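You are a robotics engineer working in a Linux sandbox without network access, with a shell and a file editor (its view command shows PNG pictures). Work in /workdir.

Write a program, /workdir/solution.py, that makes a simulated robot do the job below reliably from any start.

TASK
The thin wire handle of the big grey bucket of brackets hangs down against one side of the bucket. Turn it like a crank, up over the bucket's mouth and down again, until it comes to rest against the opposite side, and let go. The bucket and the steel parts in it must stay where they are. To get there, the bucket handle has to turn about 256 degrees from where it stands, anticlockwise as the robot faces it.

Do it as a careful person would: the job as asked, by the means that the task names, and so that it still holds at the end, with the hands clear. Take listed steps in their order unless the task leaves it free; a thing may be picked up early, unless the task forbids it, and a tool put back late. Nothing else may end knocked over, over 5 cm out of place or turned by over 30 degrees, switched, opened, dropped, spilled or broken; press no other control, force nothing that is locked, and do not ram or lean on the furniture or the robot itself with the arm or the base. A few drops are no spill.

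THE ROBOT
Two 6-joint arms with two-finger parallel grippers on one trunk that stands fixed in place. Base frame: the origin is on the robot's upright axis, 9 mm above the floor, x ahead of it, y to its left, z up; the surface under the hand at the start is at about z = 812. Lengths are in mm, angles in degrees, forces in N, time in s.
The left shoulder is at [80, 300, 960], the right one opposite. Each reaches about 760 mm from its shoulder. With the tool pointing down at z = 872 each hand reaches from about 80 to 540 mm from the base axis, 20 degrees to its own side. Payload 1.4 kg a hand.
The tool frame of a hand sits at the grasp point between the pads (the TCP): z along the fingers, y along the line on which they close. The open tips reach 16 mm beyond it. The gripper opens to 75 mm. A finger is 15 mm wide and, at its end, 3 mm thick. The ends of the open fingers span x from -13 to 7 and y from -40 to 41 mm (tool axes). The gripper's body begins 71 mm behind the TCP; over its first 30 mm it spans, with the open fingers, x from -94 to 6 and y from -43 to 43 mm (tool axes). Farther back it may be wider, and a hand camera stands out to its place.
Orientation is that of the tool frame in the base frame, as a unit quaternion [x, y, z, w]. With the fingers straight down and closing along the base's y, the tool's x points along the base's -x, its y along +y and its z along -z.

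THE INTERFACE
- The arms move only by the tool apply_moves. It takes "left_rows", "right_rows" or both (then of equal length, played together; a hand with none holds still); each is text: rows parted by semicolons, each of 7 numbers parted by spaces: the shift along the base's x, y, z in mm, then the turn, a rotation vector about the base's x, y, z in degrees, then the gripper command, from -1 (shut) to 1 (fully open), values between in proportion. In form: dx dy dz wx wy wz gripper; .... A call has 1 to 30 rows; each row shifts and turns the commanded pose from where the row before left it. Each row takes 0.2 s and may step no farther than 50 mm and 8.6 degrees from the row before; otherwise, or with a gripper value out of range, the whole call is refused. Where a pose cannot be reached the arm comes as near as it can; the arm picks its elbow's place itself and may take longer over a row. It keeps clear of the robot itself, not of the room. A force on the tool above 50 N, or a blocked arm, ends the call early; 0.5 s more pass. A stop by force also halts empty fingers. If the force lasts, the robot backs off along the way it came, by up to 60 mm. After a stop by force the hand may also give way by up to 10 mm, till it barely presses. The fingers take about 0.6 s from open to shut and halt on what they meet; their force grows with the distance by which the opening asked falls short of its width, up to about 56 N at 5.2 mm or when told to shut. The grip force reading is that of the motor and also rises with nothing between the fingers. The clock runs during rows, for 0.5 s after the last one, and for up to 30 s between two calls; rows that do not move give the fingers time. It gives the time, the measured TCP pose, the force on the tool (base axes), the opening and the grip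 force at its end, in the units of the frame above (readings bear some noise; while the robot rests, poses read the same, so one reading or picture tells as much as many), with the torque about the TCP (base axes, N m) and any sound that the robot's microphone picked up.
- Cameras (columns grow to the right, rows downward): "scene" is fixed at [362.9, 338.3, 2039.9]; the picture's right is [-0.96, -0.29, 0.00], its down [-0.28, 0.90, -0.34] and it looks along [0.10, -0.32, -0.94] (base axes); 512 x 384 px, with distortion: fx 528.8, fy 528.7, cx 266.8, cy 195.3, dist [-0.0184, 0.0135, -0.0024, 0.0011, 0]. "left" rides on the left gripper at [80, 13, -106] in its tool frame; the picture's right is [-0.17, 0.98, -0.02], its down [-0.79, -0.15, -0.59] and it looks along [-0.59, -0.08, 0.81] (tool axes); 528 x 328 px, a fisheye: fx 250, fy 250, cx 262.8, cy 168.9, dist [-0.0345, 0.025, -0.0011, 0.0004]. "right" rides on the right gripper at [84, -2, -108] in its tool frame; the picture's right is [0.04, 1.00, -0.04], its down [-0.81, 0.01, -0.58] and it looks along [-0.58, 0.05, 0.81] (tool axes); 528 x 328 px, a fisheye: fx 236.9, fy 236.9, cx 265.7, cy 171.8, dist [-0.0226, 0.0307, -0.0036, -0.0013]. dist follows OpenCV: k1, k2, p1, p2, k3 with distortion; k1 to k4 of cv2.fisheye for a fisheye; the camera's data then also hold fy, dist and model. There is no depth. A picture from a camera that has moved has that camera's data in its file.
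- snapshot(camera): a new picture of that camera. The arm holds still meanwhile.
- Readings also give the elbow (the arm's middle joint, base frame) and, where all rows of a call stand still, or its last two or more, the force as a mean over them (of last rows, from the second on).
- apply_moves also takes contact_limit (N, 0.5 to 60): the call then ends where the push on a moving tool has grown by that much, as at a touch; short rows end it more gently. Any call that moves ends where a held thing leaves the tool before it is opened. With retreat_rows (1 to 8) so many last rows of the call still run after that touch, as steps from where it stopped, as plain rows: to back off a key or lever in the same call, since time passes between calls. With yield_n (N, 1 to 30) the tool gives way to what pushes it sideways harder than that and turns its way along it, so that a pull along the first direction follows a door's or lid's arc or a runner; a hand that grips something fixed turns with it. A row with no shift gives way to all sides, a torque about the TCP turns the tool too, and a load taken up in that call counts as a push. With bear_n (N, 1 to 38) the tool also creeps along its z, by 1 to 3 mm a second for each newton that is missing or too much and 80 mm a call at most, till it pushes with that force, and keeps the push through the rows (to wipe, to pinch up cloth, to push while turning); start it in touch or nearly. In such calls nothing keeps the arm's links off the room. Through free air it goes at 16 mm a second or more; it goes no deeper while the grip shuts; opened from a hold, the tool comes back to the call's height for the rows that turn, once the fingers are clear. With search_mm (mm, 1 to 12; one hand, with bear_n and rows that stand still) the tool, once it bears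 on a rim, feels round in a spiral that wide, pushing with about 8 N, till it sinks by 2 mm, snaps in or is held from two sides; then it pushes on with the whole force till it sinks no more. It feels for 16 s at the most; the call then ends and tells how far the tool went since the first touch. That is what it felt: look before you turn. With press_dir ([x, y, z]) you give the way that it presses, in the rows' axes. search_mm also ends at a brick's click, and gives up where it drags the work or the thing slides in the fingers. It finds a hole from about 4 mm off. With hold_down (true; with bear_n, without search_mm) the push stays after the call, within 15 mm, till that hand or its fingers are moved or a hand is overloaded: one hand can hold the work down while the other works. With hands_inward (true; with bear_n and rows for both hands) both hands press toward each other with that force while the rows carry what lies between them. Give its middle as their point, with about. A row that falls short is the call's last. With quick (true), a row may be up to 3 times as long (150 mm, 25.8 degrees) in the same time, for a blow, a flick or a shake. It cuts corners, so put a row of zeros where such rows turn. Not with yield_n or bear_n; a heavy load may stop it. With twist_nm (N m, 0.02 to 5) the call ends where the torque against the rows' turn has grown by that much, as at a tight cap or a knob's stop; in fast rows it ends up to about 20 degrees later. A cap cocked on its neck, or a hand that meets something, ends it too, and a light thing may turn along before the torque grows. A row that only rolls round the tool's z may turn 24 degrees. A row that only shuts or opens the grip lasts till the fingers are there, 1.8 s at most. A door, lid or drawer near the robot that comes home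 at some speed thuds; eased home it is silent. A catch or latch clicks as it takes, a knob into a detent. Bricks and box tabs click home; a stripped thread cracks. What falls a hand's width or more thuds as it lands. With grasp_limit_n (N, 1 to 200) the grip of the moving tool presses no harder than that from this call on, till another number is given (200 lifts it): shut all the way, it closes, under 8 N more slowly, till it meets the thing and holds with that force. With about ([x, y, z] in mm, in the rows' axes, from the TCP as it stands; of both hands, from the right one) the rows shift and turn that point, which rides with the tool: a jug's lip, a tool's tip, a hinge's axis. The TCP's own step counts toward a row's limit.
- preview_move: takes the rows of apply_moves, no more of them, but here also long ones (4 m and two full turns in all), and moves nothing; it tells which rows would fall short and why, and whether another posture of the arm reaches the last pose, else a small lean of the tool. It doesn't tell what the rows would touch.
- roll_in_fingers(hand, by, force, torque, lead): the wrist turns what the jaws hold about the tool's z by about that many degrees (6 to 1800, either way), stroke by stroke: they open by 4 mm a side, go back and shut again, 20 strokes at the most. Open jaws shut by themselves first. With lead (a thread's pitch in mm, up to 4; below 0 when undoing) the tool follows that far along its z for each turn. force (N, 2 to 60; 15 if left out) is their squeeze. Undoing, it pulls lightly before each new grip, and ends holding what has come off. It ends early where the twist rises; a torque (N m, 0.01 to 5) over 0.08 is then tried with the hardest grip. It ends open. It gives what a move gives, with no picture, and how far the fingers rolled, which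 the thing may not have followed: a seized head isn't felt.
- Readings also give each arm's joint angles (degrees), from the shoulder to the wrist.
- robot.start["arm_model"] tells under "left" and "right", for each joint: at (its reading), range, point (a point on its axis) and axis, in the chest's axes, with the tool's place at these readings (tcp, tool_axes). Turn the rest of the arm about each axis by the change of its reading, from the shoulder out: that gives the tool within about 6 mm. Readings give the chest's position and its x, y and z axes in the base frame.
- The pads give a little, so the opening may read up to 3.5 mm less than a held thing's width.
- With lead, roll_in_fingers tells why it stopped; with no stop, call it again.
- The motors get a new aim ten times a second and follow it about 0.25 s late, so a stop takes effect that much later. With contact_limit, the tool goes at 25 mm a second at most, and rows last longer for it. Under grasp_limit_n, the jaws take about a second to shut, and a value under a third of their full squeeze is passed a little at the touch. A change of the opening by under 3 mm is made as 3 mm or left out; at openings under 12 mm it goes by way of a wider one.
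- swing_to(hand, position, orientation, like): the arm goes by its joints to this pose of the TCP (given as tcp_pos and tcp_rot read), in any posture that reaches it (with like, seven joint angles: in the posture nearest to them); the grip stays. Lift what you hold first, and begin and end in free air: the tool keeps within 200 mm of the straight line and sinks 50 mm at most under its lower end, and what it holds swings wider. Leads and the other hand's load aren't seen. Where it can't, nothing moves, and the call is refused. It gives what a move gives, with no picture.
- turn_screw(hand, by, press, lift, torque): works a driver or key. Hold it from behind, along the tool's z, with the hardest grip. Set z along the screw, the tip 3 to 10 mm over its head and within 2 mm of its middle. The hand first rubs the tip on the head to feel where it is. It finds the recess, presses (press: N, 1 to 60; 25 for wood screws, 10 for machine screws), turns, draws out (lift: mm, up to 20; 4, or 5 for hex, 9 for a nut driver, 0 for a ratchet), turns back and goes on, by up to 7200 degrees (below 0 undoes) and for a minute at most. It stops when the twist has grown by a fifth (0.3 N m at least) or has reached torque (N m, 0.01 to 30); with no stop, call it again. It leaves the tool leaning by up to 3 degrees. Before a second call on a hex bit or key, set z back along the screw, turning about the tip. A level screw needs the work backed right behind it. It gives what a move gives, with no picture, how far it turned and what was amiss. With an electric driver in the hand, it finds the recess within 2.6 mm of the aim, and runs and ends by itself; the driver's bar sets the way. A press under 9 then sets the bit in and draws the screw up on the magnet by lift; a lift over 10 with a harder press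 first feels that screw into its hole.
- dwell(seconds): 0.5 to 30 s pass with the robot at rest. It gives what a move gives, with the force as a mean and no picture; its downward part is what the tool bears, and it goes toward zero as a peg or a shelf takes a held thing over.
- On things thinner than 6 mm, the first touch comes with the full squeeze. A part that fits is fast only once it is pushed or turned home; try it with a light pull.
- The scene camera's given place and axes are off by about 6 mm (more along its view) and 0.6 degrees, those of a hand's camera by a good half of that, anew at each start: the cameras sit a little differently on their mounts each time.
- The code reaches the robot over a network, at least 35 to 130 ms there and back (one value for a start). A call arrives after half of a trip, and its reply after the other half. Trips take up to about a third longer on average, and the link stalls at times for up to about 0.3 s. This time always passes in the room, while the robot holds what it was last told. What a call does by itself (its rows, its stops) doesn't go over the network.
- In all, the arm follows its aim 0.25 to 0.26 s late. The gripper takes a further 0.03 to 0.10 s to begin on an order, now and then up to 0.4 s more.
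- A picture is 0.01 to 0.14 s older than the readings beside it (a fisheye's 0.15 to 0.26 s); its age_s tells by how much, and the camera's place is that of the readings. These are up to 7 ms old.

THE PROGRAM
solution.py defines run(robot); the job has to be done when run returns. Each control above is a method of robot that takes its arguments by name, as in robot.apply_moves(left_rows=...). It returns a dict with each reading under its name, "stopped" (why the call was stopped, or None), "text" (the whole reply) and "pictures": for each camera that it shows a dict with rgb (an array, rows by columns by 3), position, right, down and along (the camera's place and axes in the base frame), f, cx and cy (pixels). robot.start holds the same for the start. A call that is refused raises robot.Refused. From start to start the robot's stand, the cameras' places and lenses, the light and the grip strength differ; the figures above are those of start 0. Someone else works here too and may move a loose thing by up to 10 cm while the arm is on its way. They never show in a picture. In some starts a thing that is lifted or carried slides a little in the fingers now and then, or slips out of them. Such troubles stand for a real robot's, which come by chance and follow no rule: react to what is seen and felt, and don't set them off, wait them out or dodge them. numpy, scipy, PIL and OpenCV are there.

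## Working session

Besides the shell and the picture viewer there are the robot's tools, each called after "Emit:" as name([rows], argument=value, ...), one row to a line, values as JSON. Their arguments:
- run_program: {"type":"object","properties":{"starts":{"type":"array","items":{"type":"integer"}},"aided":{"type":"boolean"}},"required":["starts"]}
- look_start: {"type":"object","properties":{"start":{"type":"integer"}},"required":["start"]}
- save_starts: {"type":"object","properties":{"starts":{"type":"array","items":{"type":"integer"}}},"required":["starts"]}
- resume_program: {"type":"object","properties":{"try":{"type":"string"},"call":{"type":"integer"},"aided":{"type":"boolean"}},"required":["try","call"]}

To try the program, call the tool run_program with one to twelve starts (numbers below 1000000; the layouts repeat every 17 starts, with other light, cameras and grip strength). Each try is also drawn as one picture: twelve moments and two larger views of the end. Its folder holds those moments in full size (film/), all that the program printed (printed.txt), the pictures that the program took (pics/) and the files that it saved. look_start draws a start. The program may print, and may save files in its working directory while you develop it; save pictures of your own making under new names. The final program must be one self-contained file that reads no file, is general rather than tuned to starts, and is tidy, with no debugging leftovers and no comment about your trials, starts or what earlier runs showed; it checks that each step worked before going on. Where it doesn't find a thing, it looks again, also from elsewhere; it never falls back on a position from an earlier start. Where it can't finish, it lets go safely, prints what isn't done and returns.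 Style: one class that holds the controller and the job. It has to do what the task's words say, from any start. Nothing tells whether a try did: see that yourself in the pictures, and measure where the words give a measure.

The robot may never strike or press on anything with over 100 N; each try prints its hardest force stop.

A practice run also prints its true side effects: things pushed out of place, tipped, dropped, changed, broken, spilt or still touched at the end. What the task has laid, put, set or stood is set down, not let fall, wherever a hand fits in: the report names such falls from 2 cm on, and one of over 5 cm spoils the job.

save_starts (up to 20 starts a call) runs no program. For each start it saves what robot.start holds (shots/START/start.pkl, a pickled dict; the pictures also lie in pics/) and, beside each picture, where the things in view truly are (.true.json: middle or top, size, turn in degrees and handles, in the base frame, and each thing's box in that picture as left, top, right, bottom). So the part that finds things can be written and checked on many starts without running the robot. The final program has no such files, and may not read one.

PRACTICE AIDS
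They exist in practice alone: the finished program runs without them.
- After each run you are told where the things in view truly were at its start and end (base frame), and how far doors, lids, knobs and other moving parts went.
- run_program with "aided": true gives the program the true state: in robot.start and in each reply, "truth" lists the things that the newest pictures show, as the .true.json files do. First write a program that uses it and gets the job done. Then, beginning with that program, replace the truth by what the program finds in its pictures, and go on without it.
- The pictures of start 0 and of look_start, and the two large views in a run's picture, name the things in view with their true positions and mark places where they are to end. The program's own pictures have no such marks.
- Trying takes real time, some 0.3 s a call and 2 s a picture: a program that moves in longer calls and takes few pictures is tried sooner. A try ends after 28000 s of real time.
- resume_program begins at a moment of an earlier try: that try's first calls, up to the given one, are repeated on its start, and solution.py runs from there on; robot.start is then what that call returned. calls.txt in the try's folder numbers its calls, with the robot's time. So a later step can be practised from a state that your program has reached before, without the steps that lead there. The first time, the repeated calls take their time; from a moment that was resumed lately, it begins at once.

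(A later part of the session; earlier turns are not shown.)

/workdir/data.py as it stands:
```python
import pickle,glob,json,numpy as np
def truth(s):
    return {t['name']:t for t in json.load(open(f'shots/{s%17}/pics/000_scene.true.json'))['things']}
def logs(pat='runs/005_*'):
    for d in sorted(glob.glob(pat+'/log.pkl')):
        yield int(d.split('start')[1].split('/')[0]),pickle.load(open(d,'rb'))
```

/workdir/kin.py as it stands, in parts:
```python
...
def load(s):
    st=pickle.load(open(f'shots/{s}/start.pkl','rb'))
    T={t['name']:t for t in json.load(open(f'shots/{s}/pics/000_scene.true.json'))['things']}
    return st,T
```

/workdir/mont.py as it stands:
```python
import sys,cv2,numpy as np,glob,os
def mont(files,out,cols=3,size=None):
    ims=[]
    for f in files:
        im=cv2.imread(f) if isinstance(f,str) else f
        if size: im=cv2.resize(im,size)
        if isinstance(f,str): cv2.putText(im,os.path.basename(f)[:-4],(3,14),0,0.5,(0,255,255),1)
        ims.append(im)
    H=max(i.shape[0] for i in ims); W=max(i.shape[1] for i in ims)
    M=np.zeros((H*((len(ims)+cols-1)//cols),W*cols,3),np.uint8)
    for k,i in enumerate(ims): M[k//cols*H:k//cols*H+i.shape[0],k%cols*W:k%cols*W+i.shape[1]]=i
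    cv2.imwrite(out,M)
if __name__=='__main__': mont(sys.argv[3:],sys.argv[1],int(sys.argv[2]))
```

```bash
cd /workdir && ls runs/017_start5015 runs/017_start5015/pics | head -80; cut -c1-220 runs/017_start5015/calls.txt | tail -22; echo; cut -c1-200 runs/017_start654321/calls.txt | tail -34; cat debug.py; cat summ.py; cat rep.py
```

```text
runs/017_start5015:
calls.txt
film
film.png
pics
printed.txt
solution.py

runs/017_start5015/pics:
000_left.json
000_left.png
000_right.json
000_right.png
000_scene.json
000_scene.png
005_scene.json
005_scene.png
007_right.json
007_right.png
010_scene.json
010_scene.png
011_right.json
011_right.png
016_right.json
016_right.png
018_right.json
018_right.png
022_right.json
022_right.png
024_right.json
024_right.png
026_right.json
026_right.png
029_right.json
029_right.png
031_right.json
031_right.png
033_right.json
033_right.png
036_right.json
036_right.png
038_right.json
038_right.png
040_right.json
040_right.png
043_right.json
043_right.png
045_right.json
045_right.png
047_right.json
047_right.png
050_right.json
050_right.png
052_right.json
052_right.png
054_right.json
054_right.png
057_right.json
057_right.png
059_right.json
059_right.png
068_scene.json
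068_scene.png
069_scene.json
069_scene.png
071_right.json
071_right.png
39 50.4 s apply_moves
40 50.5 s snapshot
41 52.7 s apply_moves
42 52.8 s snapshot
43 54.9 s apply_moves
44 55.0 s snapshot
45 57.1 s apply_moves
46 57.2 s snapshot
47 59.3 s apply_moves
48 59.5 s snapshot
49 63.3 s apply_moves
50 63.4 s snapshot
51 65.7 s apply_moves
52 67.8 s apply_moves
53 72.0 s apply_moves
54 74.6 s apply_moves
55 77.2 s apply_moves
56 77.3 s snapshot
57 77.7 s snapshot
58 78.9 s apply_moves
59 79.0 s snapshot
60 84.4 s apply_moves

40 52.5 s apply_moves
41 52.6 s snapshot
42 54.8 s apply_moves
43 54.9 s snapshot
44 56.9 s apply_moves
45 57.0 s snapshot
46 59.1 s apply_moves
47 59.2 s snapshot
48 62.2 s apply_moves
49 62.3 s snapshot
50 63.9 s apply_moves
51 64.0 s snapshot
52 65.8 s apply_moves
53 65.9 s snapshot
54 67.6 s apply_moves
55 67.8 s snapshot
56 69.5 s apply_moves
57 69.6 s snapshot
58 71.8 s apply_moves
59 71.9 s snapshot
60 74.0 s apply_moves
61 75.4 s apply_moves
62 75.5 s snapshot
63 78.0 s apply_moves
64 78.1 s snapshot
65 80.4 s apply_moves
66 82.3 s apply_moves
67 87.6 s apply_moves
68 89.9 s apply_moves
69 90.0 s snapshot
70 90.3 s snapshot
71 91.6 s apply_moves
72 91.7 s snapshot
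73 97.0 s apply_moves


# ---- development wrapper
import pickle as _pickle, traceback as _tb
_LOG=[]; _TXT=[]; _FITS=[]
np.set_printoptions(precision=1,suppress=True,linewidth=200)
_align=align
def align(*a,**k):
    f=_align(*a,**k); _FITS.append(f); return f
class _Spy:
    def __init__(s,r): s.r=r; s.start=r.start; s.Refused=r.Refused; _LOG.append(('start',r.start))
    def snapshot(s,**k):
        o=s.r.snapshot(**k); _LOG.append(('snap',k['camera'],o)); return o
    def apply_moves(s,**k):
        o=s.r.apply_moves(**k); _LOG.append(('move',k,o))
        hand='left' if 'left_rows' in k else 'right'
        note=[w for w in ('leant','out of reach','would meet','thud','click','sound','heard') if w in o['text']]
        _TXT.append('   t%.1f %s n%d p%s q%s F%s w%.1f %s %s'%(o['t'],hand[0],k[hand+'_rows'].count(';')+1,np.round(o[hand+'_tcp_pos']),np.round(np.array(o[hand+'_joint angles'])[JOINTS]),np.round(o[hand+'_wrist_force']),o[hand+'_gripper_width'],o['stopped'] or '',note or ''))
        if note or o['stopped']: print(_TXT[-1])
        return o
    def __getattr__(s,n): return getattr(s.r,n)
def _wrap(name):
    f=getattr(HandleTurner,name)
    def g(h,*a,**k):
        n=len(_FITS)
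        if name=='look': before=(h.state.copy(),h.cov.copy())
        else: _TXT.append(name)
        o=f(h,*a,**k)
        if name=='look': _LOG.append(('look',a,k,before,h.state.copy(),h.reading,h.mount,o)); _LOG.append(('fits',o,[(x.body,x.wire) for x in _FITS[n:]],h.state[ANGLE],h.grip['right']))
        if name in('look','find_bucket','calibrate_camera','bucket_shift'):
            _TXT.append('%s %s %s %s'%(name,o,['%.2f %.2f'%(x.body,x.wire) for x in _FITS[n:]],h.state))
            if name=='look' and not o: print(_TXT[-1][:40])
        if name=='aim_off':
            _TXT[-1]='   aim_off %.1f %.1f hand %.1f wire %.1f miss %s lead %s'%(*a,h.hand_angle(),h.state[ANGLE],o,h.lead)
            _LOG.append(('aim',a,h.hand_angle(),h.state[ANGLE],o,h.lead,h.grip['right']))
        if name=='feels_wire_in_jaws': print('pinch test',o)
        return o
    setattr(HandleTurner,name,g)
for _n in('look','find_bucket','calibrate_camera','bucket_shift','survey','grasp','crank','aim_off','feels_wire_in_jaws','release','withdraw','clear_away'): _wrap(_n)
_run=run
def run(robot):
    try: _run(_Spy(robot))
    finally:
        _pickle.dump(_LOG,open('log.pkl','wb')); open('trace.txt','w').write('\n'.join(_TXT)+'\n')
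import pickle,glob,sys,numpy as np
np.set_printoptions(precision=0,suppress=True,linewidth=200)
for d in sorted(sum([glob.glob('runs/%s*'%p) for p in sys.argv[1:]],[])):
    L=pickle.load(open(d+'/log.pkl','rb')); s=int(d.split('start')[1])
    A=[e for e in L if e[0]=='aim' and e[6]<-.5]; F=[e for e in L if e[0]=='fits']
    pre=[f for f in F if f[4]>-.5]; cr=[f for f in F if f[4]<-.5]
    print(s,'L%d'%(s%17),'creeps',sum(e[0]=='aim' and e[6]>-.5 for e in L),'dz',' '.join('%d'%round(a[4][2]) for a in A),'end %.1f %.1f'%A[-1][2:4],
      '| free',' '.join('%d/%d'%(100*f[2][-1][0],100*f[2][-1][1]) for f in pre),'| min %d/%d'%tuple(100*np.min([f[2][-1] for f in cr],0)),'fails',sum(not f[1] for f in F))
import main as m, numpy as np, pickle, sys, cv2, glob
from mont import mont
np.set_printoptions(precision=1,suppress=True,linewidth=190)
class R:
    Refused=KeyError
    def snapshot(s,camera): return s.next
def looks(d):
    L=pickle.load(open(d+'/log.pkl','rb')); r=R(); r.start=L[0][1]; h=m.HandleTurner(r)
    for e in L:
        if e[0]=='snap': snap=e[2]
        if e[0]=='look':
            _,a,k,before,after,h.reading,h.mount,ok=e; r.next=snap; h.state,h.cov=before[0].copy(),before[1].copy()
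            yield h,a,k,after,ok,snap['pictures']['right']['rgb']
def over(h,rgb,st,k=1.25):
    pic=h.picture('right'); im=cv2.resize(np.ascontiguousarray(rgb[...,::-1]),None,fx=k,fy=k)
    def model(st):
        place,axes=h.true_pose(st); return m.bucket_outline(st,place+axes@h.mount[0],axes@h.mount[1])
    e=m.linearise(pic,model,st,np.eye(len(st))[:,:1]); off,tr=m.nearest_edges(pic,e,3)
    for p,g in zip(e.pixels,(tr>.4)&(abs(off)<1.6)): cv2.circle(im,tuple(int(v) for v in np.round((p+.5)*k-.5)),1,(0,255,0) if g else (0,0,255),-1)
    return im
if __name__=='__main__':
    ims=[over(h,rgb,after) for i,(h,a,k,after,ok,rgb) in enumerate(looks(sys.argv[1])) if str(i) in sys.argv[2:]]
    mont(ims,'m.png',2)
```

```bash
cd /workdir && cat main.py debug.py > solution.py
```

```text
(no output)
```

Emit:
run_program(starts=[5015,654321])

```text
start 5015: the program ran to its end; ended at 79 s after 60 calls; force stops 0; side effects: none; picture: runs/018_start5015/film.png
truly, at the start (base frame, mm): bucket handle middle [627.0, -43.0, 994.0], turned to -38.0 degrees (shut -38.0, open 218.0); bare bracket middle [548.0, 133.0, 829.0], turned -165.0 degrees; scaly bracket middle [537.0, -486.0, 827.0], turned -76.0 degrees; rusty bracket middle [553.0, 114.0, 911.0], turned 18.0 degrees; wide bolt strap middle [521.0, 112.0, 1012.0], turned 15.0 degrees; rusty bracket middle [524.0, 102.0, 998.0], turned 15.0 degrees; wire brush middle [437.0, -528.0, 832.0], turned -81.0 degrees; bare bracket middle [508.0, 50.0, 870.0], turned -72.0 degrees; bare bracket middle [554.0, 71.0, 870.0], turned -75.0 degrees; rusty bracket middle [525.0, 59.0, 952.0], turned 107.0 degrees; bucket middle [567.0, 74.0, 971.0], turned 47.0 degrees; bare bracket middle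 [575.0, 68.0, 911.0], turned 15.0 degrees; bare bracket middle [573.0, 74.0, 952.0], turned 106.0 degrees; rusty bracket middle [603.0, 85.0, 870.0], turned -74.0 degrees; wide bolt strap middle [569.0, 81.0, 1001.0], turned 107.0 degrees; bare bracket middle [621.0, 92.0, 952.0], turned 108.0 degrees
truly, at the end (base frame, mm): bucket handle middle [507.0, 191.0, 994.0], turned to 218.0 degrees (shut -38.0, open 218.0); narrow bolt strap middle [498.0, 53.0, 1029.0], turned 15.0 degrees; wide bolt strap middle [521.0, 112.0, 1012.0], turned 15.0 degrees; rusty bracket middle [524.0, 101.0, 998.0], turned 15.0 degrees; wide bolt strap middle [569.0, 81.0, 1000.0], turned 107.0 degrees; bare bracket middle [562.0, 38.0, 998.0], turned 12.0 degrees; rusty bracket middle [525.0, 59.0, 952.0], turned 107.0 degrees; narrow bolt strap middle [573.0, 4.0, 985.0], turned 174.0 degrees; bucket middle [567.0, 74.0, 971.0], turned 47.0 degrees; wide bolt strap middle [581.0, 9.0, 994.0], turned -8.0 degrees; bare bracket middle [573.0, 74.0, 952.0], turned 106.0 degrees; rusty bracket middle [553.0, 114.0, 911.0], turned 18.0 degrees; bare bracket middle [621.0, 92.0, 952.0], turned 108.0 degrees; bare bracket middle [575.0, 68.0, 911.0], turned 15.0 degrees; bare bracket middle [508.0, 50.0, 870.0], turned -72.0 degrees; bare bracket middle [554.0, 71.0, 870.0], turned -75.0 degrees
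truly, parts that move: bucket handle turns from -38 (shut) to 218 (open) degrees: -38 at the start, -38 to 218 on the way, 218 at the end
   t70.1 r n21 p[ 318.  137. 1185.] q[ 78.  51.  17.  60. 165. -30.] F[ 0. -1.  1.] w34.1  ['out of reach']
Setback: the right arm stopped short (out of reach).
   t71.6 r n16 p[ 355.  140. 1176.] q[ 74.  52.  19.  52. 163. -35.] F[-1. -2. -2.] w34.1  ['out of reach']
Setback: the right arm stopped short (out of reach).
   t73.2 r n15 p[ 355.  123. 1208.] q[ 74.  46.  20.  54. 158. -30.] F[-1. -1. -1.] w34.1  ['out of reach']
Setback: the right arm stopped short (out of reach).
   t74.4 r n12 p[ 355.  117. 1218.] q[ 73.  46.  18.  55. 158. -30.] F[-2. -4. -1.] w34.1  ['out of reach']
Setback: the right arm stopped short (out of reach).
   t75.6 r n13 p[ 372.  118. 1204.] q[ 71.  46.  18.  56. 154. -26.] F[ 2.  4. -0.] w34.1  ['out of reach']
Setback: the right arm stopped short (out of reach).
   t76.5 r n13 p[ 370.  116. 1208.] q[ 71.  46.  17.  56. 156. -28.] F[1. 2. 1.] w34.1  ['out of reach']
Setback: the right arm stopped short (out of reach).
   t77.5 r n13 p[ 367.  118. 1207.] q[ 72.  46.  20.  54. 156. -28.] F[2. 4. 2.] w34.1  ['out of reach']
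Setback: the right arm stopped short (out of reach).
   t78.4 r n13 p[ 366.  118. 1208.] q[ 72.  46.  19.  54. 156. -28.] F[ 0. -0.  1.] w34.1  ['out of reach']
Setback: the right arm stopped short (out of reach).
   t79.4 r n13 p[ 366.  118. 1208.] q[ 72.  46.  20.  54. 157. -28.] F[2. 4. 2.] w34.1  ['out of reach']
Setback: the right arm stopped short (out of reach).
Not done: the handle wasn't seen resting against the far side.
Not done: the right hand couldn't be moved clear.

start 654321: the program ran to its end; ended at 105 s after 78 calls; force stops 0; side effects: none; picture: runs/018_start654321/film.png
truly, at the start (base frame, mm): bucket handle middle [638.0, -128.0, 874.0], turned to -38.0 degrees (shut -38.0, open 218.0); narrow bolt strap middle [522.0, -46.0, 903.0], turned 18.0 degrees; wide bolt strap middle [596.0, -83.0, 874.0], turned -7.0 degrees; narrow bolt strap middle [589.0, -88.0, 866.0], turned 176.0 degrees; rusty bracket middle [545.0, -41.0, 837.0], turned 108.0 degrees; bare bracket middle [579.0, -58.0, 877.0], turned 13.0 degrees; bare bracket middle [531.0, -49.0, 765.0], turned -71.0 degrees; bare bracket middle [597.0, -76.0, 801.0], turned 16.0 degrees; scaly bracket middle [576.0, -519.0, 727.0], turned -87.0 degrees; wide bolt strap middle [541.0, 6.0, 889.0], turned 16.0 degrees; rusty bracket middle [544.0, -3.0, 877.0], turned 16.0 degrees; bucket middle [582.0, -27.0, 854.0], turned 49.0 degrees; bare bracket middle [588.0, -26.0, 837.0], turned 108.0 degrees; wide bolt strap middle [584.0, -20.0, 879.0], turned 108.0 degrees; bare bracket middle [571.0, -29.0, 765.0], turned -74.0 degrees; rusty bracket middle [591.0, -61.0, 729.0], turned -162.0 degrees
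truly, at the end (base frame, mm): bucket handle middle [527.0, 75.0, 874.0], turned to 218.0 degrees (shut -38.0, open 218.0); wire brush middle [488.0, -571.0, 732.0], turned -78.0 degrees; scaly bracket middle [576.0, -519.0, 727.0], turned -87.0 degrees; brush can middle [526.0, 807.0, 768.0], turned -86.0 degrees
truly, parts that move: bucket handle turns from -38 (shut) to 218 (open) degrees: -38 at the start, -38 to 218 on the way, 218 at the end
Setback: the handle stops short of the bucket's side.
look False ['0.73 0.32'] [586.4 -25.8 95
pinch test False
Setback: the wire isn't between the jaws.
The handle rests against the far side, 256 degrees round.
```

```bash
cd /workdir && cp main.py solution.py && cp main.py main_v3.py && cut -c1-190 runs/018_start5015/trace.txt | tail -62
```

```text
look True ['0.61 0.91'] [ 570.9   76.3 1095.3  347.3  207.5   20.5    0.2   -0.3   -1.5    0.2   -0.1    0.2    1.     0.5    1.5]
   aim_off 20.6 10.5 hand 20.6 wire 20.5 miss [-1.4 -0.1 -2.8] lead [-1.4 -1.2 -1.1]
   t36.0 r n5 p[ 512.  -81. 1188.] q[11. 11. 80. 14. 51. 42.] F[-5. -0. -6.] w9.1  
look True ['0.68 0.88'] [ 571.8   76.9 1095.2  348.3  207.4   37.2    0.7   -1.2   -2.     0.2   -0.2    0.2    1.     0.6    1.5]
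   aim_off 37.4 1.6 hand 37.4 wire 37.2 miss [-3.1  0.6 -3. ] lead [-1.3 -3.1  0.6]
   t38.5 r n6 p[ 501.  -48. 1220.] q[20. 11. 69. 26. 66. 30.] F[-1. -2. -2.] w9.1  
look True ['0.67 0.84'] [ 571.2   76.6 1095.3  347.8  207.5   55.4    0.3   -0.5   -2.2    0.2   -0.1    0.2    1.     0.6    1.5]
   aim_off 56.3 -4.0 hand 56.3 wire 55.4 miss [-2.7  1.4 -1.7] lead [-1.4 -3.7  2.6]
   t40.7 r n5 p[ 480.  -18. 1246.] q[30. 13. 58. 36. 84. 17.] F[-4. -3. -5.] w9.1  
look True ['0.82 0.84'] [ 570.6   76.3 1095.4  347.2  207.6   72.9    0.1   -0.    -2.1    0.2   -0.1    0.2    1.     0.4    1.4]
   aim_off 73.5 -4.0 hand 73.5 wire 72.9 miss [2.5 0.5 5.6] lead [ 0.4 -1.4  0.3]
   t42.9 r n5 p[ 464.   20. 1252.] q[ 42.  20.  45.  44. 104.   4.] F[-4. -5. -5.] w9.1  
look True ['0.80 0.71'] [ 570.9   76.  1095.7  346.9  207.5   89.2   -1.1   -0.    -2.1    0.2    0.1    0.1    1.     0.2    1.4]
   aim_off 89.5 -4.0 hand 89.5 wire 89.2 miss [1.8 0.1 3.3] lead [ 1.7 -0.6 -1.3]
   t45.1 r n5 p[ 447.   57. 1241.] q[ 53.  28.  35.  48. 123.  -8.] F[-0. -2. -0.] w9.1  
look True ['0.75 0.57'] [ 571.6   75.9 1096.   347.   207.3  105.5   -1.7   -0.3   -2.1    0.2    0.1    0.     0.9    0.3    1.2]
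   aim_off 105.5 -4.0 hand 105.5 wire 105.5 miss [-2.2 -0.9  0.8] lead [ 2.6 -0.4 -0.1]
   t47.5 r n5 p[ 433.   91. 1226.] q[ 61.  41.  19.  52. 138. -21.] F[3. 3. 2.] w9.1  
look True ['0.70 0.54'] [ 571.9   75.9 1096.1  347.   207.3  121.1   -1.7   -0.4   -1.9    0.3    0.2    0.     0.9    0.3    1. ]
   aim_off 120.9 -4.0 hand 120.9 wire 121.1 miss [ 0.1 -1.6 -1.1] lead [ 2.2 -1.3  0.6]
   t49.8 r n5 p[ 413.  116. 1200.] q[ 66.  46.  22.  47. 149. -32.] F[-1. -2. -1.] w9.1  
look True ['0.63 0.54'] [ 571.3   75.6 1096.1  346.5  207.3  137.3   -1.8   -0.    -2.4    0.3    0.2    0.1    0.9    0.2    0.9]
   aim_off 137.3 1.9 hand 137.3 wire 137.3 miss [-1.7 -1.2 -2.5] lead [ 1.  -0.9  2. ]
   t52.2 r n5 p[ 396.  137. 1166.] q[ 70.  48.  32.  36. 159. -44.] F[1. 3. 2.] w9.1  
look True ['0.67 0.62'] [ 570.6   74.9 1096.2  345.5  207.3  154.6   -2.5   -0.    -3.6    0.3    0.2    0.1    0.9    0.1    0.7]
   aim_off 154.9 10.5 hand 154.9 wire 154.6 miss [-1.  -0.2 -4.6] lead [-1.7 -0.4  2.8]
   t54.5 r n5 p[ 389.  148. 1129.] q[ 72.  46.  49.  18. 163. -59.] F[1. 6. 2.] w9.1  
look True ['0.66 0.63'] [ 570.3   74.4 1096.3  344.8  207.3  170.2   -2.4   -0.1   -4.7    0.3    0.2    0.2    1.     0.2    0.7]
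   aim_off 170.9 10.5 hand 170.9 wire 170.2 miss [-0.5  0.1 -4. ] lead [-4.1  0.1  3.1]
   t56.8 r n5 p[ 384.  150. 1092.] q[ 72.  45.  65.  -6. 165. -79.] F[2. 3. 2.] w9.1  
look True ['0.71 0.90'] [ 570.4   74.4 1096.3  344.9  207.2  185.6   -1.2   -0.7   -5.2    0.3    0.1    0.2    1.2    0.1    0.9]
   aim_off 185.5 10.5 hand 185.5 wire 185.6 miss [-0.7  0.2 -1.5] lead [-4.9  0.5  3. ]
   t59.0 r n5 p[ 381.  142. 1058.] q[ 72.  44.  80. -30. 164. -99.] F[0. 2. 1.] w9.1  
look True ['0.75 0.91'] [ 570.5   74.6 1096.3  345.1  207.3  199.2   -0.7   -0.2   -5.2    0.3    0.1    0.2    1.1   -0.1    0.9]
   aim_off 198.7 10.5 hand 198.7 wire 199.2 miss [-2.3 -0.8  4.6] lead [-2.1  1.9  3. ]
   t62.9 r n13 p[ 393.  124. 1016.] q[  70.   45.   94.  -47.  159. -116.] F[ 1.  3. -1.] w9.1  
look True ['0.65 0.88'] [ 570.3   74.6 1096.2  345.1  207.3  217.6    0.4    0.1   -5.3    0.3    0.1    0.1    1.1   -0.2    0.8]
   aim_off 217.3 10.5 hand 217.3 wire 217.6 miss [ 1.1 -0.5  1.3] lead [-1.3  1.5  3.5]
release
   t65.1 r n4 p[ 393.  124. 1016.] q[  70.   45.   94.  -47.  159. -116.] F[-0.  1. -1.] w34.1  
   t67.2 r n7 p[ 370.  126. 1011.] q[  73.   45.   96.  -47.  161. -115.] F[ 2.  4. -1.] w34.1  
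withdraw
   t70.1 r n21 p[ 318.  137. 1185.] q[ 78.  51.  17.  60. 165. -30.] F[ 0. -1.  1.] w34.1  ['out of reach']
withdraw
   t71.6 r n16 p[ 355.  140. 1176.] q[ 74.  52.  19.  52. 163. -35.] F[-1. -2. -2.] w34.1  ['out of reach']
withdraw
   t73.2 r n15 p[ 355.  123. 1208.] q[ 74.  46.  20.  54. 158. -30.] F[-1. -1. -1.] w34.1  ['out of reach']
withdraw
   t74.4 r n12 p[ 355.  117. 1218.] q[ 73.  46.  18.  55. 158. -30.] F[-2. -4. -1.] w34.1  ['out of reach']
withdraw
   t75.6 r n13 p[ 372.  118. 1204.] q[ 71.  46.  18.  56. 154. -26.] F[ 2.  4. -0.] w34.1  ['out of reach']
withdraw
   t76.5 r n13 p[ 370.  116. 1208.] q[ 71.  46.  17.  56. 156. -28.] F[1. 2. 1.] w34.1  ['out of reach']
clear_away
withdraw
   t77.5 r n13 p[ 367.  118. 1207.] q[ 72.  46.  20.  54. 156. -28.] F[2. 4. 2.] w34.1  ['out of reach']
clear_away
withdraw
   t78.4 r n13 p[ 366.  118. 1208.] q[ 72.  46.  19.  54. 156. -28.] F[ 0. -0.  1.] w34.1  ['out of reach']
clear_away
withdraw
   t79.4 r n13 p[ 366.  118. 1208.] q[ 72.  46.  20.  54. 157. -28.] F[2. 4. 2.] w34.1  ['out of reach']
```

```bash
cd /workdir && cut -c1-190 runs/018_start654321/trace.txt | grep -v "^   t[0-4][0-9]\." 
```

```text
calibrate_camera
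calibrate_camera None ['0.99 0.00'] [ 600.    0. 1020.  320.  205.  -38.    0.    0.    0.    0.    0.    0.    0.    0.    0.]
   t1.8 l n5 p[ 345.  332. 1004.] q[-5. 14. 84. 84. 90. -5.] F[-1. -1. -2.] w74.9  
   t3.4 r n5 p[ 347. -329.  999.] q[-5. 14. 84. 82. 90. -5.] F[ 1.  0. -2.] w74.9  
   t5.6 l n8 p[ 309.  523. 1019.] q[-38.  15.  78.  78.  90. -30.] F[-4. -4. -4.] w74.9  
withdraw
survey
find_bucket
find_bucket True [] [586.7 -27.8 963.5 302.3 205.  -38.    0.    0.    0.    0.    0.    0.    0.    0.    0. ]
   t9.8 r n16 p[ 409. -206.  982.] q[  2.  -8. 124.  22.  54. -32.] F[ 4. -2.  1.] w74.9  
look True ['0.73 0.91'] [585.  -27.7 956.8 303.5 209.5 -38.    0.4  -0.    0.1  -0.1   0.    0.    0.2   1.7  -0.9]
grasp
bucket_shift
bucket_shift 0.0 [] [585.  -27.7 956.8 303.5 209.5 -38.    0.4  -0.    0.1  -0.1   0.    0.    0.2   1.7  -0.9]
look True ['0.83 0.77'] [584.1 -27.8 959.8 302.4 209.5 -38.   -0.9   0.3  -1.   -0.1   0.7   0.1  -0.6   0.8  -1. ]
   aim_off -37.0 30.0 hand -33.3 wire -38.0 miss [-3.3 -3.4  2. ] lead [ 1.4  0.5 -2.7]
   aim_off -37.0 30.0 hand -34.2 wire -38.0 miss [-0.5 -1.4  0.9] lead [ 1.6  1.  -3.6]
look True ['0.80 0.88'] [584.6 -25.8 959.1 304.  209.8 -38.1  -0.4  -0.6  -0.9  -0.1   0.7   0.2  -0.4   0.4  -1.1]
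   aim_off -37.1 14.5 hand -36.1 wire -38.1 miss [-0.4 -1.2  0.6] lead [ 1.7  1.3 -4.4]
look True ['0.73 0.89'] [584.8 -25.7 959.2 304.1 209.8 -37.9  -0.3  -0.9  -1.2  -0.1   0.7   0.2  -0.4   0.4  -1.1]
   aim_off -36.9 10.5 hand -36.5 wire -37.9 miss [-0.6 -0.9  0. ] lead [ 1.8  1.3 -5. ]
look True ['0.73 0.82'] [584.7 -25.9 959.3 304.  209.7 -37.3  -0.1  -0.9  -1.3  -0.1   0.6   0.1  -0.4   0.4  -1. ]
crank
look True ['0.77 0.81'] [586.5 -25.1 959.3 305.4 209.5 -28.9  -0.4   0.5  -2.   -0.1   0.6   0.1  -0.5   0.7  -1.1]
   aim_off -28.6 10.5 hand -28.6 wire -28.9 miss [1.5 0.3 0.3] lead [ 1.2  1.9 -4.6]
look True ['0.82 0.85'] [586.8 -24.9 959.2 305.7 209.5 -12.3  -0.5   0.9  -2.3  -0.1   0.6   0.1  -0.6   0.6  -1.1]
   aim_off -12.2 10.5 hand -12.2 wire -12.3 miss [-1.4 -0.3 -0.7] lead [ 1.7  1.1 -4.8]
look True ['0.72 0.78'] [586.6 -25.1 959.4 305.4 209.5   3.2  -0.1  -0.1  -2.1  -0.1   0.7   0.1  -0.7   0.8  -1.1]
   aim_off 3.3 10.5 hand 3.3 wire 3.2 miss [-2.2 -0.3 -1.3] lead [ 2.5 -0.2 -4.7]
look True ['0.65 0.90'] [586.6 -25.1 959.6 305.5 209.4  19.3   0.5  -0.8  -2.4  -0.1   0.7   0.2  -1.    0.8  -1.2]
   aim_off 19.6 10.5 hand 19.6 wire 19.3 miss [-2.9 -0.2 -1. ] lead [ 3.6 -1.5 -4.1]
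look True ['0.67 0.79'] [587.2 -24.6 959.5 306.1 209.4  35.3   0.3  -1.5  -3.   -0.1   0.7   0.2  -1.    0.7  -1. ]
   aim_off 35.8 1.3 hand 35.8 wire 35.3 miss [-4.2  0.3 -1.9] lead [ 4.7 -3.3 -2.3]
look True ['0.67 0.90'] [587.9 -24.4 959.4 306.7 209.3  54.   -0.1  -1.8  -3.5  -0.1   0.6   0.1  -1.1   0.7  -0.8]
   aim_off 55.0 -4.0 hand 55.0 wire 54.0 miss [ 0.2  1.3 -2.6] lead [ 3.2 -3.9 -1.5]
look True ['0.77 0.71'] [588.7 -24.2 959.5 307.1 209.2  70.8  -0.2  -2.3  -3.7  -0.1   0.6   0.1  -1.3   0.8  -0.5]
   aim_off 71.4 -4.0 hand 71.4 wire 70.8 miss [ 0.8  0.7 -1.9] lead [ 1.9 -4.1 -1.4]
look True ['0.82 0.69'] [588.8 -24.4 959.5 307.  209.1  87.7  -0.8  -2.3  -3.8  -0.1   0.6   0.1  -1.3   0.6  -0.4]
   aim_off 88.2 -4.0 hand 88.2 wire 87.7 miss [-1.1 -0.1 -1.6] lead [ 1.4 -4.5 -0.5]
look True ['0.70 0.51'] [589.1 -24.5 959.6 307.1 208.9 103.7  -1.2  -2.6  -3.6  -0.1   0.6   0.   -1.4   0.5  -0.5]
   aim_off 103.6 -4.0 hand 103.6 wire 103.7 miss [ 4.3 -0.3  5.2] lead [ 3.9 -4.7 -3.6]
look True ['0.72 0.62'] [589.6 -24.4 959.6 307.4 208.9 119.7  -1.3  -3.   -3.7  -0.1   0.6   0.   -1.4   0.6  -0.6]
   aim_off 119.2 -4.0 hand 119.2 wire 119.7 miss [-1.4 -1.9 -0.4] lead [ 4.  -5.1 -2.3]
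   t50.3 r n5 p[ 454.    5. 1047.] q[ 54.  16. 106. -12. 137. -39.] F[2. 3. 1.] w9.4  
look True ['0.67 0.50'] [588.9 -24.7 959.7 306.8 208.9 136.7  -1.7  -2.6  -3.2  -0.1   0.6   0.   -1.3   0.4  -0.8]
   aim_off 136.3 2.0 hand 136.3 wire 136.7 miss [-2.  -1.4 -3.2] lead [ 2.5 -4.8 -0.5]
   t52.6 r n5 p[ 434.   22. 1020.] q[ 59.  23. 108. -23. 146. -53.] F[2. 2. 1.] w9.4  
look True ['0.74 0.65'] [588.5 -25.1 959.7 306.3 209.  152.9  -2.1  -2.4  -3.4  -0.1   0.6   0.   -1.3   0.3  -1. ]
   aim_off 152.9 10.5 hand 152.9 wire 152.9 miss [-2.6 -0.2 -1.5] lead [ 1.7 -3.4  0.3]
   t54.9 r n5 p[ 431.   31. 1001.] q[ 61.  31. 109. -39. 152. -69.] F[0. 1. 5.] w9.1  
look True ['0.74 0.65'] [588.5 -25.  959.7 306.4 209.  161.8  -2.   -2.6  -3.5  -0.1   0.6   0.   -1.4   0.4  -1. ]
   aim_off 161.9 10.5 hand 161.9 wire 161.8 miss [-1.2 -0.2 -1.6] lead [ 0.8 -2.6  0.7]
   t57.1 r n5 p[432.  35. 997.] q[ 62.  38. 109. -60. 154. -88.] F[ 0. -1. 10.] w8.4  
look True ['0.73 0.77'] [588.4 -24.7 959.6 306.6 209.1 162.9  -1.8  -3.4  -3.8  -0.1   0.6   0.1  -1.6   0.3  -1.2]
   aim_off 163.1 10.5 hand 163.1 wire 162.9 miss [ 0.3 -0.3 -1.8] lead [-0.3 -2.8  0.8]
   t59.5 r n5 p[433.  35. 994.] q[  61.   42.  111.  -74.  152. -102.] F[-3. -1. 16.] w7.9  
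look True ['0.72 0.80'] [588.5 -24.9 959.6 306.4 209.  163.8  -1.9  -1.9  -3.2  -0.1   0.6   0.1  -1.6   0.4  -0.8]
   aim_off 164.2 10.5 hand 164.2 wire 163.8 miss [ 0.6 -0.4 -2.5] lead [-1.8 -3.1  0.9]
   t62.6 r n9 p[435.  35. 992.] q[  61.   44.  113.  -80.  147. -108.] F[-9. -2. 21.] w8.4  
look True ['0.72 0.77'] [588.5 -24.9 959.6 306.5 209.  164.2  -1.9  -1.1  -2.8  -0.1   0.6   0.   -1.9   0.3  -0.6]
   aim_off 164.3 10.5 hand 164.3 wire 164.2 miss [ 1.1 -0.4 -3. ] lead [-3.6 -3.7  1. ]
   t64.3 r n3 p[435.  35. 990.] q[  60.   45.  114.  -84.  145. -111.] F[-10.  -2.  20.] w8.4  
look True ['0.70 0.84'] [588.5 -24.9 959.5 306.5 209.  164.6  -1.3  -0.3  -2.3  -0.1   0.5   0.   -1.8   0.3  -0.3]
   aim_off 164.7 10.5 hand 164.7 wire 164.6 miss [ 1.2 -0.6 -3.7] lead [-5.8 -4.6  1.1]
   t66.2 r n3 p[434.  34. 989.] q[  60.   45.  115.  -84.  145. -111.] F[-8. -1. 20.] w8.4  
look True ['0.66 0.84'] [588.5 -24.9 959.5 306.5 209.  164.7  -0.5   0.2  -1.8  -0.1   0.5   0.   -1.8   0.1  -0.2]
   aim_off 164.8 10.5 hand 164.8 wire 164.7 miss [ 1.  -0.7 -3.8] lead [-8.1 -5.3  1.2]
   t68.0 r n3 p[434.  34. 989.] q[  60.   44.  116.  -84.  144. -111.] F[-8. -1. 20.] w8.6  
look True ['0.75 0.81'] [588.4 -24.9 959.5 306.5 209.  164.3  -0.    0.4  -1.6  -0.1   0.5   0.   -2.1  -0.   -0.3]
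   aim_off 164.5 10.5 hand 164.5 wire 164.3 miss [ 1.3 -0.4 -3.2] lead [-10.   -6.2   1.3]
   t70.0 r n3 p[434.  34. 988.] q[  60.   45.  117.  -86.  142. -112.] F[-6. -0. 20.] w8.6  
look True ['0.66 0.81'] [588.4 -24.9 959.5 306.5 209.  164.2   0.3   0.8  -1.3  -0.1   0.5  -0.   -2.1  -0.1  -0.4]
   aim_off 164.6 10.5 hand 164.6 wire 164.2 miss [ 1.9 -0.1 -3.1] lead [-11.7  -7.6   1.2]
   t71.8 r n3 p[434.  34. 987.] q[  60.   45.  117.  -87.  141. -113.] F[-7.  1. 22.] w8.9  
look True ['0.70 0.67'] [588.3 -24.9 959.4 306.4 209.1 164.2   0.9   0.9  -1.4  -0.1   0.5  -0.   -2.4  -0.2  -0.5]
   aim_off 164.4 10.5 hand 164.4 wire 164.2 miss [ 2.1  0.3 -2.4] lead [-13.  -9.   1.]
withdraw
look True ['0.70 0.67'] [588.3 -24.9 959.4 306.4 209.1 164.2   1.3   1.   -1.7  -0.1   0.5  -0.   -2.5  -0.2  -0.6]
crank
   t76.7 r n15 p[416.  24. 965.] q[ 63.  34. 114. -44. 154. -76.] F[ 0. -0.  1.] w9.4  
look True ['0.51 0.82'] [586.5 -25.8 959.5 304.9 209.2 178.9  -0.7  -0.4  -4.   -0.1   0.4   0.3  -2.3  -1.4  -0.1]
   aim_off 178.0 10.5 hand 178.0 wire 178.9 miss [-10.9  -0.5   9.8] lead [-7.  -2.6  1.1]
   t79.1 r n5 p[420.  31. 938.] q[ 63.  44. 112. -58. 156. -91.] F[-0. -1.  2.] w9.4  
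look True ['0.69 0.90'] [586.4 -25.8 959.6 304.8 209.2 191.6   0.7  -1.5  -5.1  -0.1   0.5   0.3  -1.7  -1.1  -0.2]
   aim_off 191.1 10.5 hand 191.1 wire 191.6 miss [-4.5 -0.3  2.9] lead [-5.2  0.   0.8]
   t81.4 r n5 p[421.  29. 914.] q[ 63.  47. 114. -59. 154. -96.] F[-0.  0.  1.] w9.4  
look False ['0.73 0.32'] [586.4 -25.8 959.6 304.8 209.2 201.5   0.7  -1.5  -5.1  -0.1   0.5   0.3  -1.7  -1.1  -0.2]
feels_wire_in_jaws
   t83.6 r n4 p[421.  29. 915.] q[ 63.  47. 114. -59. 154. -96.] F[-1. -0.  2.] w0.0  
   t85.2 r n4 p[421.  29. 915.] q[ 63.  47. 114. -59. 154. -96.] F[-1. -0.  2.] w10.1  
   t86.8 r n4 p[421.  29. 915.] q[ 63.  47. 114. -59. 154. -96.] F[-2. -0.  1.] w34.1  
release
   t88.3 r n4 p[421.  29. 915.] q[ 63.  47. 114. -59. 154. -96.] F[-2. -1.  1.] w34.1  
   t90.3 r n7 p[397.  31. 917.] q[ 66.  43. 116. -53. 156. -90.] F[ 2.  2. -3.] w34.1  
   t95.2 r n20 p[ 411. -102. 1117.] q[ 33. -17. 114.  13.  98.  -4.] F[-1.  1. -2.] w34.1  
   t97.5 r n8 p[ 421. -215.  986.] q[ -0.  -4. 119.  26.  50. -38.] F[-2.  1.  0.] w34.1  
bucket_shift
bucket_shift 0.0 [] [586.4 -25.8 959.6 304.8 209.2 201.5   0.7  -1.5  -5.1  -0.1   0.5   0.3  -1.7  -1.1  -0.2]
survey
find_bucket
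find_bucket True [] [586.7 -27.8 963.5 302.3 209.2 -38.    0.    0.    0.    0.    0.    0.    0.    0.    0. ]
   t99.2 r n2 p[ 420. -216.  985.] q[ -1.  -4. 119.  26.  49. -40.] F[-3.  2. -1.] w74.6  
look True ['0.69 0.12', '0.74 0.80'] [584.9 -28.2 960.1 302.8 208.8 218.1   0.2   0.    0.1  -0.   -0.   -0.   -0.4   1.1  -1. ]
clear_away
withdraw
   t104.5 r n17 p[ 311. -521. 1020.] q[-38.  14.  78.  78.  90. -30.] F[-2.  1. -2.] w74.6  
```

```bash
cd /workdir && export OMP_NUM_THREADS=1 OPENBLAS_NUM_THREADS=1 && python - <<'E'
import pickle,numpy as np
L=pickle.load(open('runs/018_start5015/log.pkl','rb'))
print(L[0][1]['arm_model']['right']['range'], L[0][1]['arm_model']['right']['at'])
print(L[0][1]['arm_model']['right'])
n=0
for e in L:
    if e[0]=='move' and 'out of reach' in e[2]['text']:
        print(e[2]['text'][:900]); print(e[1]); print(); n+=1
        if n>1: break
E
python rep.py runs/018_start654321 15 16 17 19 25 27; cat t16.py | head -30; cat kin.py
```

```text
[[-148.0, 173.0], [-88.0, 118.0], [0.0, 0.0], [2.0, 175.0], [-88.0, 88.0], [2.0, 178.0], [-118.0, 118.0]] [0.22, 26.78, 0.0, 93.38, 59.81, 90.2, -0.36]
{'at': [0.22, 26.78, 0.0, 93.38, 59.81, 90.2, -0.36], 'range': [[-148.0, 173.0], [-88.0, 118.0], [0.0, 0.0], [2.0, 175.0], [-88.0, 88.0], [2.0, 178.0], [-118.0, 118.0]], 'point': [[60.0, -300.0, -40.9], [80.0, -299.9, 0.0], [80.0, -299.9, 0.0], [198.9, -299.5, 235.7], [440.9, -298.5, 164.5], [480.5, -298.4, 90.5], [441.0, -298.7, 55.2]], 'axis': [[0.0, 0.0, 1.0], [-0.0038, 1.0, 0.0], [0.0, 0.0, 0.0], [-0.0038, 1.0, 0.0], [-0.0038, 1.0, 0.0], [-1.0, -0.0038, -0.0006], [0.0006, -0.0034, -1.0]], 'slides': [False, False, False, False, False, False, False], 'tcp': [397.0, -299.6, -75.8], 'tool_axes': [[-1.0, -0.0101, -0.0005], [-0.0101, 0.9999, -0.0034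], [0.0006, -0.0034, -1.0]]}
t: 70.1
left_tcp_pos: [309.1, 521.5, 1018.3]
left_tcp_rot: [-0.073, 0.995, 0.043, 0.062]
left_wrist_force: [-1.5, -1.8, -1.4]
left_ft_torque: [-0.03, 0.05, 0.0]
left_gripper_width: 75.0
left_grip_force: 0.1
left_joint angles: [-37.9, 14.6, 0.0, 78.7, 78.1, 90.1, -29.5]
left_elbow: [127.9, 352.8, 1216.0]
right_tcp_pos: [318.5, 137.2, 1184.8]
right_tcp_rot: [-0.425, 0.631, -0.362, 0.539]
right_wrist_force: [0.1, -1.3, 0.8]
right_ft_torque: [0.0, 0.03, 0.05]
right_gripper_width: 34.1
right_grip_force: 0.1
right_joint angles: [78.5, 50.8, 0.0, 17.3, 60.5, 165.3, -30.0]
right_elbow: [104.9, -80.2, 1127.1]
right hand out of reach, approached as far as the arm can: row 9 (row 9: the arm can't take that pose from this posture; short by 10.0 mm and 3.0 degrees)
right joints allow a turn about the tool's z of: [150.0, -90.0]
chest position: [0.0, -0.0, 960.0]
chest axes: [[1.0, 0.0, 0.0], [0.0, 1.
{'right_rows': '-5.003 2.153 2.997 1.159 0.097 -0.423 -0.100; -10.483 11.023 17.691 6.271 0.555 -1.910 -0.100; -9.228 6.553 19.850 6.124 1.039 0.985 -0.100; -7.920 4.540 21.619 6.469 1.749 0.332 -0.100; -6.541 2.733 22.861 6.588 2.152 -0.558 -0.100; -5.201 0.741 23.052 6.355 1.850 -1.247 -0.100; -3.966 -1.764 22.330 6.034 1.135 -1.413 -0.100; -2.815 -4.567 21.119 5.834 0.472 -1.263 -0.100; -1.879 -8.114 18.925 5.725 -0.508 -0.541 -0.100; 3.318 -12.820 20.130 6.833 1.584 0.967 -0.100; 6.870 -15.303 18.625 7.142 2.174 1.014 -0.100; 8.198 -17.534 16.935 7.404 2.708 1.019 -0.100; 4.736 -9.767 7.435 3.808 1.627 0.508 -0.100; 4.736 -9.767 7.435 3.808 1.627 0.508 -0.100; 5.100 -10.219 5.987 3.674 1.688 0.262 -0.100; 5.100 -10.219 5.987 3.674 1.688 0.262 -0.100; 6.112 -11.669 5.111 4.062 2.351 0.755 -0.100; 6.112 -11.669 5.111 4.062 2.351 0.755 -0.100; 6.333 -11.748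 3.320 3.765 2.395 0.511 -0.100; 6.333 -11.748 3.320 3.765 2.395 0.511 -0.100; 0.000 0.000 0.000 -0.000 -0.000 -0.000 -0.100'}

t: 71.6
left_tcp_pos: [309.1, 521.5, 1018.3]
left_tcp_rot: [-0.072, 0.995, 0.043, 0.062]
left_wrist_force: [-1.8, -0.8, -0.7]
left_ft_torque: [-0.03, 0.04, 0.04]
left_gripper_width: 75.0
left_grip_force: 0.1
left_joint angles: [-37.9, 14.6, 0.0, 78.7, 78.1, 90.1, -29.5]
left_elbow: [127.9, 352.8, 1216.0]
right_tcp_pos: [355.1, 139.6, 1175.6]
right_tcp_rot: [-0.413, 0.64, -0.362, 0.537]
right_wrist_force: [-1.2, -2.3, -2.1]
right_ft_torque: [0.01, -0.06, -0.08]
right_gripper_width: 34.1
right_grip_force: 0.1
right_joint angles: [74.4, 52.0, 0.0, 18.7, 52.5, 162.8, -34.7]
right_elbow: [121.1, -80.1, 1123.0]
right hand out of reach, approached as far as the arm can: row 3 (row 3: the arm is stretched; short by 11.0 mm and 3.0 degrees)
right joints allow a turn about the tool's z of: [150.0, -80.0]
chest position: [0.0, -0.0, 960.0]
chest axes: [[1.0, 0.0, 0.0], [0.0, 1.0, 0.0], [0.0, 0.0, 1
{'right_rows': '19.458 1.464 -3.242 -0.163 -0.234 -0.679 -0.100; 19.458 1.464 -3.242 -0.163 -0.234 -0.679 -0.100; -0.612 -10.371 20.058 6.759 1.590 0.820 -0.100; 0.641 -13.408 18.781 7.056 1.744 1.195 -0.100; 1.955 -15.985 17.459 7.348 2.355 1.160 -0.100; 1.630 -9.200 7.926 3.795 1.483 0.556 -0.100; 1.630 -9.200 7.926 3.795 1.483 0.556 -0.100; 2.222 -10.199 6.920 3.805 1.719 0.448 -0.100; 2.222 -10.199 6.920 3.805 1.719 0.448 -0.100; 2.943 -11.337 5.930 3.914 2.107 0.557 -0.100; 2.943 -11.337 5.930 3.914 2.107 0.557 -0.100; 3.588 -12.174 4.666 3.845 2.356 0.554 -0.100; 3.588 -12.174 4.666 3.845 2.356 0.554 -0.100; 4.217 -12.906 3.232 3.722 2.585 0.600 -0.100; 4.217 -12.906 3.232 3.722 2.585 0.600 -0.100; 0.000 0.000 0.000 -0.000 -0.000 -0.000 -0.100'}

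import main as m, numpy as np, pickle
from data import *
np.set_printoptions(precision=0,suppress=True,linewidth=190)
class R: pass
def clear(h,posture,opening):
    place,axes=h.true_forward(posture,h.state); c,D=h.state[:3],h.state[3]
    F=np.vstack([m.FINGER_OUTLINE,m.FINGER_ROOT])+[0,opening/2,0]
    F=np.vstack([np.linspace(a,b,8) for a in F for b in F]); F=np.vstack([F,F*m.MIRROR,np.vstack([np.linspace(a,b,8) for a in m.PALM for b in m.PALM])])
    P=(place+F@axes.T-c)/D; r=np.hypot(P[:,0],P[:,1]); z=P[:,2]
    d=[np.where(z<0.0785,r-m.wall_radius(z),9),np.hypot(r-m.RIM_RING[0],z-m.RIM_RING[1])-m.RIM_TUBE]+[np.hypot(r-a,z-b)-m.RIB_TUBE for a,b in m.RIB_RINGS]
    return np.min(d)*D
if __name__=='__main__':
  for s in (2,11):
    r=R(); r.start=pickle.load(open(f'shots/{s}/start.pkl','rb')); h=m.HandleTurner(r); T=truth(s); t=T['bucket handle']
    h.state[:5]=np.r_[t['pivot'],T['bucket']['size'][0],np.degrees(np.arctan2(t['axis'][1],t['axis'][0]))%360]
    A=[-38,-30,-20,-10,0,10,20,30,45,60,90,120,135,150,160,170,180,190,200,210,218]; print(s,'   ',np.array(A,float))
    for along in(40,48,56):
      m.GRIP_ALONG=along
      for depth in (7,0,-8):
        q=None; o=[]
        for a in A: q=h.crank_posture(a,depth,q); o.append(clear(h,q,8))
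        print(along,'%3d'%depth,np.array(o)+0.0, 'ajar',round(clear(h,h.crank_posture(-38,depth),34)),round(clear(h,q,34)),round(clear(h,q,22)))
import numpy as np, json, pickle
from scipy.spatial.transform import Rotation as Rot
from scipy.optimize import least_squares
def unit(v): 
    v=np.asarray(v,float); return v/np.linalg.norm(v)
def rod(ax,deg):
    a=np.radians(deg); x,y,z=ax
    K=np.array([[0,-z,y],[z,0,-x],[-y,x,0]])
    return np.eye(3)+np.sin(a)*K+(1-np.cos(a))*K@K
class Arm:
    def __init__(s,st,hand):
        m=st['arm_model'][hand]; idx=[0,1,3,4,5,6]
        A=np.array(st['chest axes']).T; o=np.array(st['chest position'])
        s.at=np.array(m['at'])[idx]; s.rng=np.array(m['range'])[idx]
        s.pt=np.array(m['point'])[idx]@A.T+o; s.ax=np.array([unit(a) for a in np.array(m['axis'])[idx]@A.T])
        s.tcp=A@np.array(m['tcp'])+o; s.R=A@np.array(m['tool_axes']).T
    def fk(s,q,pts=False):
        R=np.eye(3); t=np.zeros(3); P=[]
        for i in range(6):
            P.append(R@s.pt[i]+t)
            r=rod(s.ax[i],q[i]-s.at[i])
            t=t+R@(s.pt[i]-r@s.pt[i]); R=R@r
        if pts: return R@s.tcp+t,R@s.R,np.array(P)
        return R@s.tcp+t,R@s.R
    def ik(s,p,R,q0):
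        def f(q):
            pp,RR=s.fk(q); return np.r_[pp-p,Rot.from_matrix(RR@R.T).as_rotvec()*200]
        r=least_squares(f,np.clip(q0,s.rng[:,0]+1,s.rng[:,1]-1),bounds=(s.rng[:,0],s.rng[:,1]))
        return r.x,np.linalg.norm(r.fun)
def load(s):
    st=pickle.load(open(f'shots/{s}/start.pkl','rb'))
    T={t['name']:t for t in json.load(open(f'shots/{s}/pics/000_scene.true.json'))['things']}
    return st,T
```

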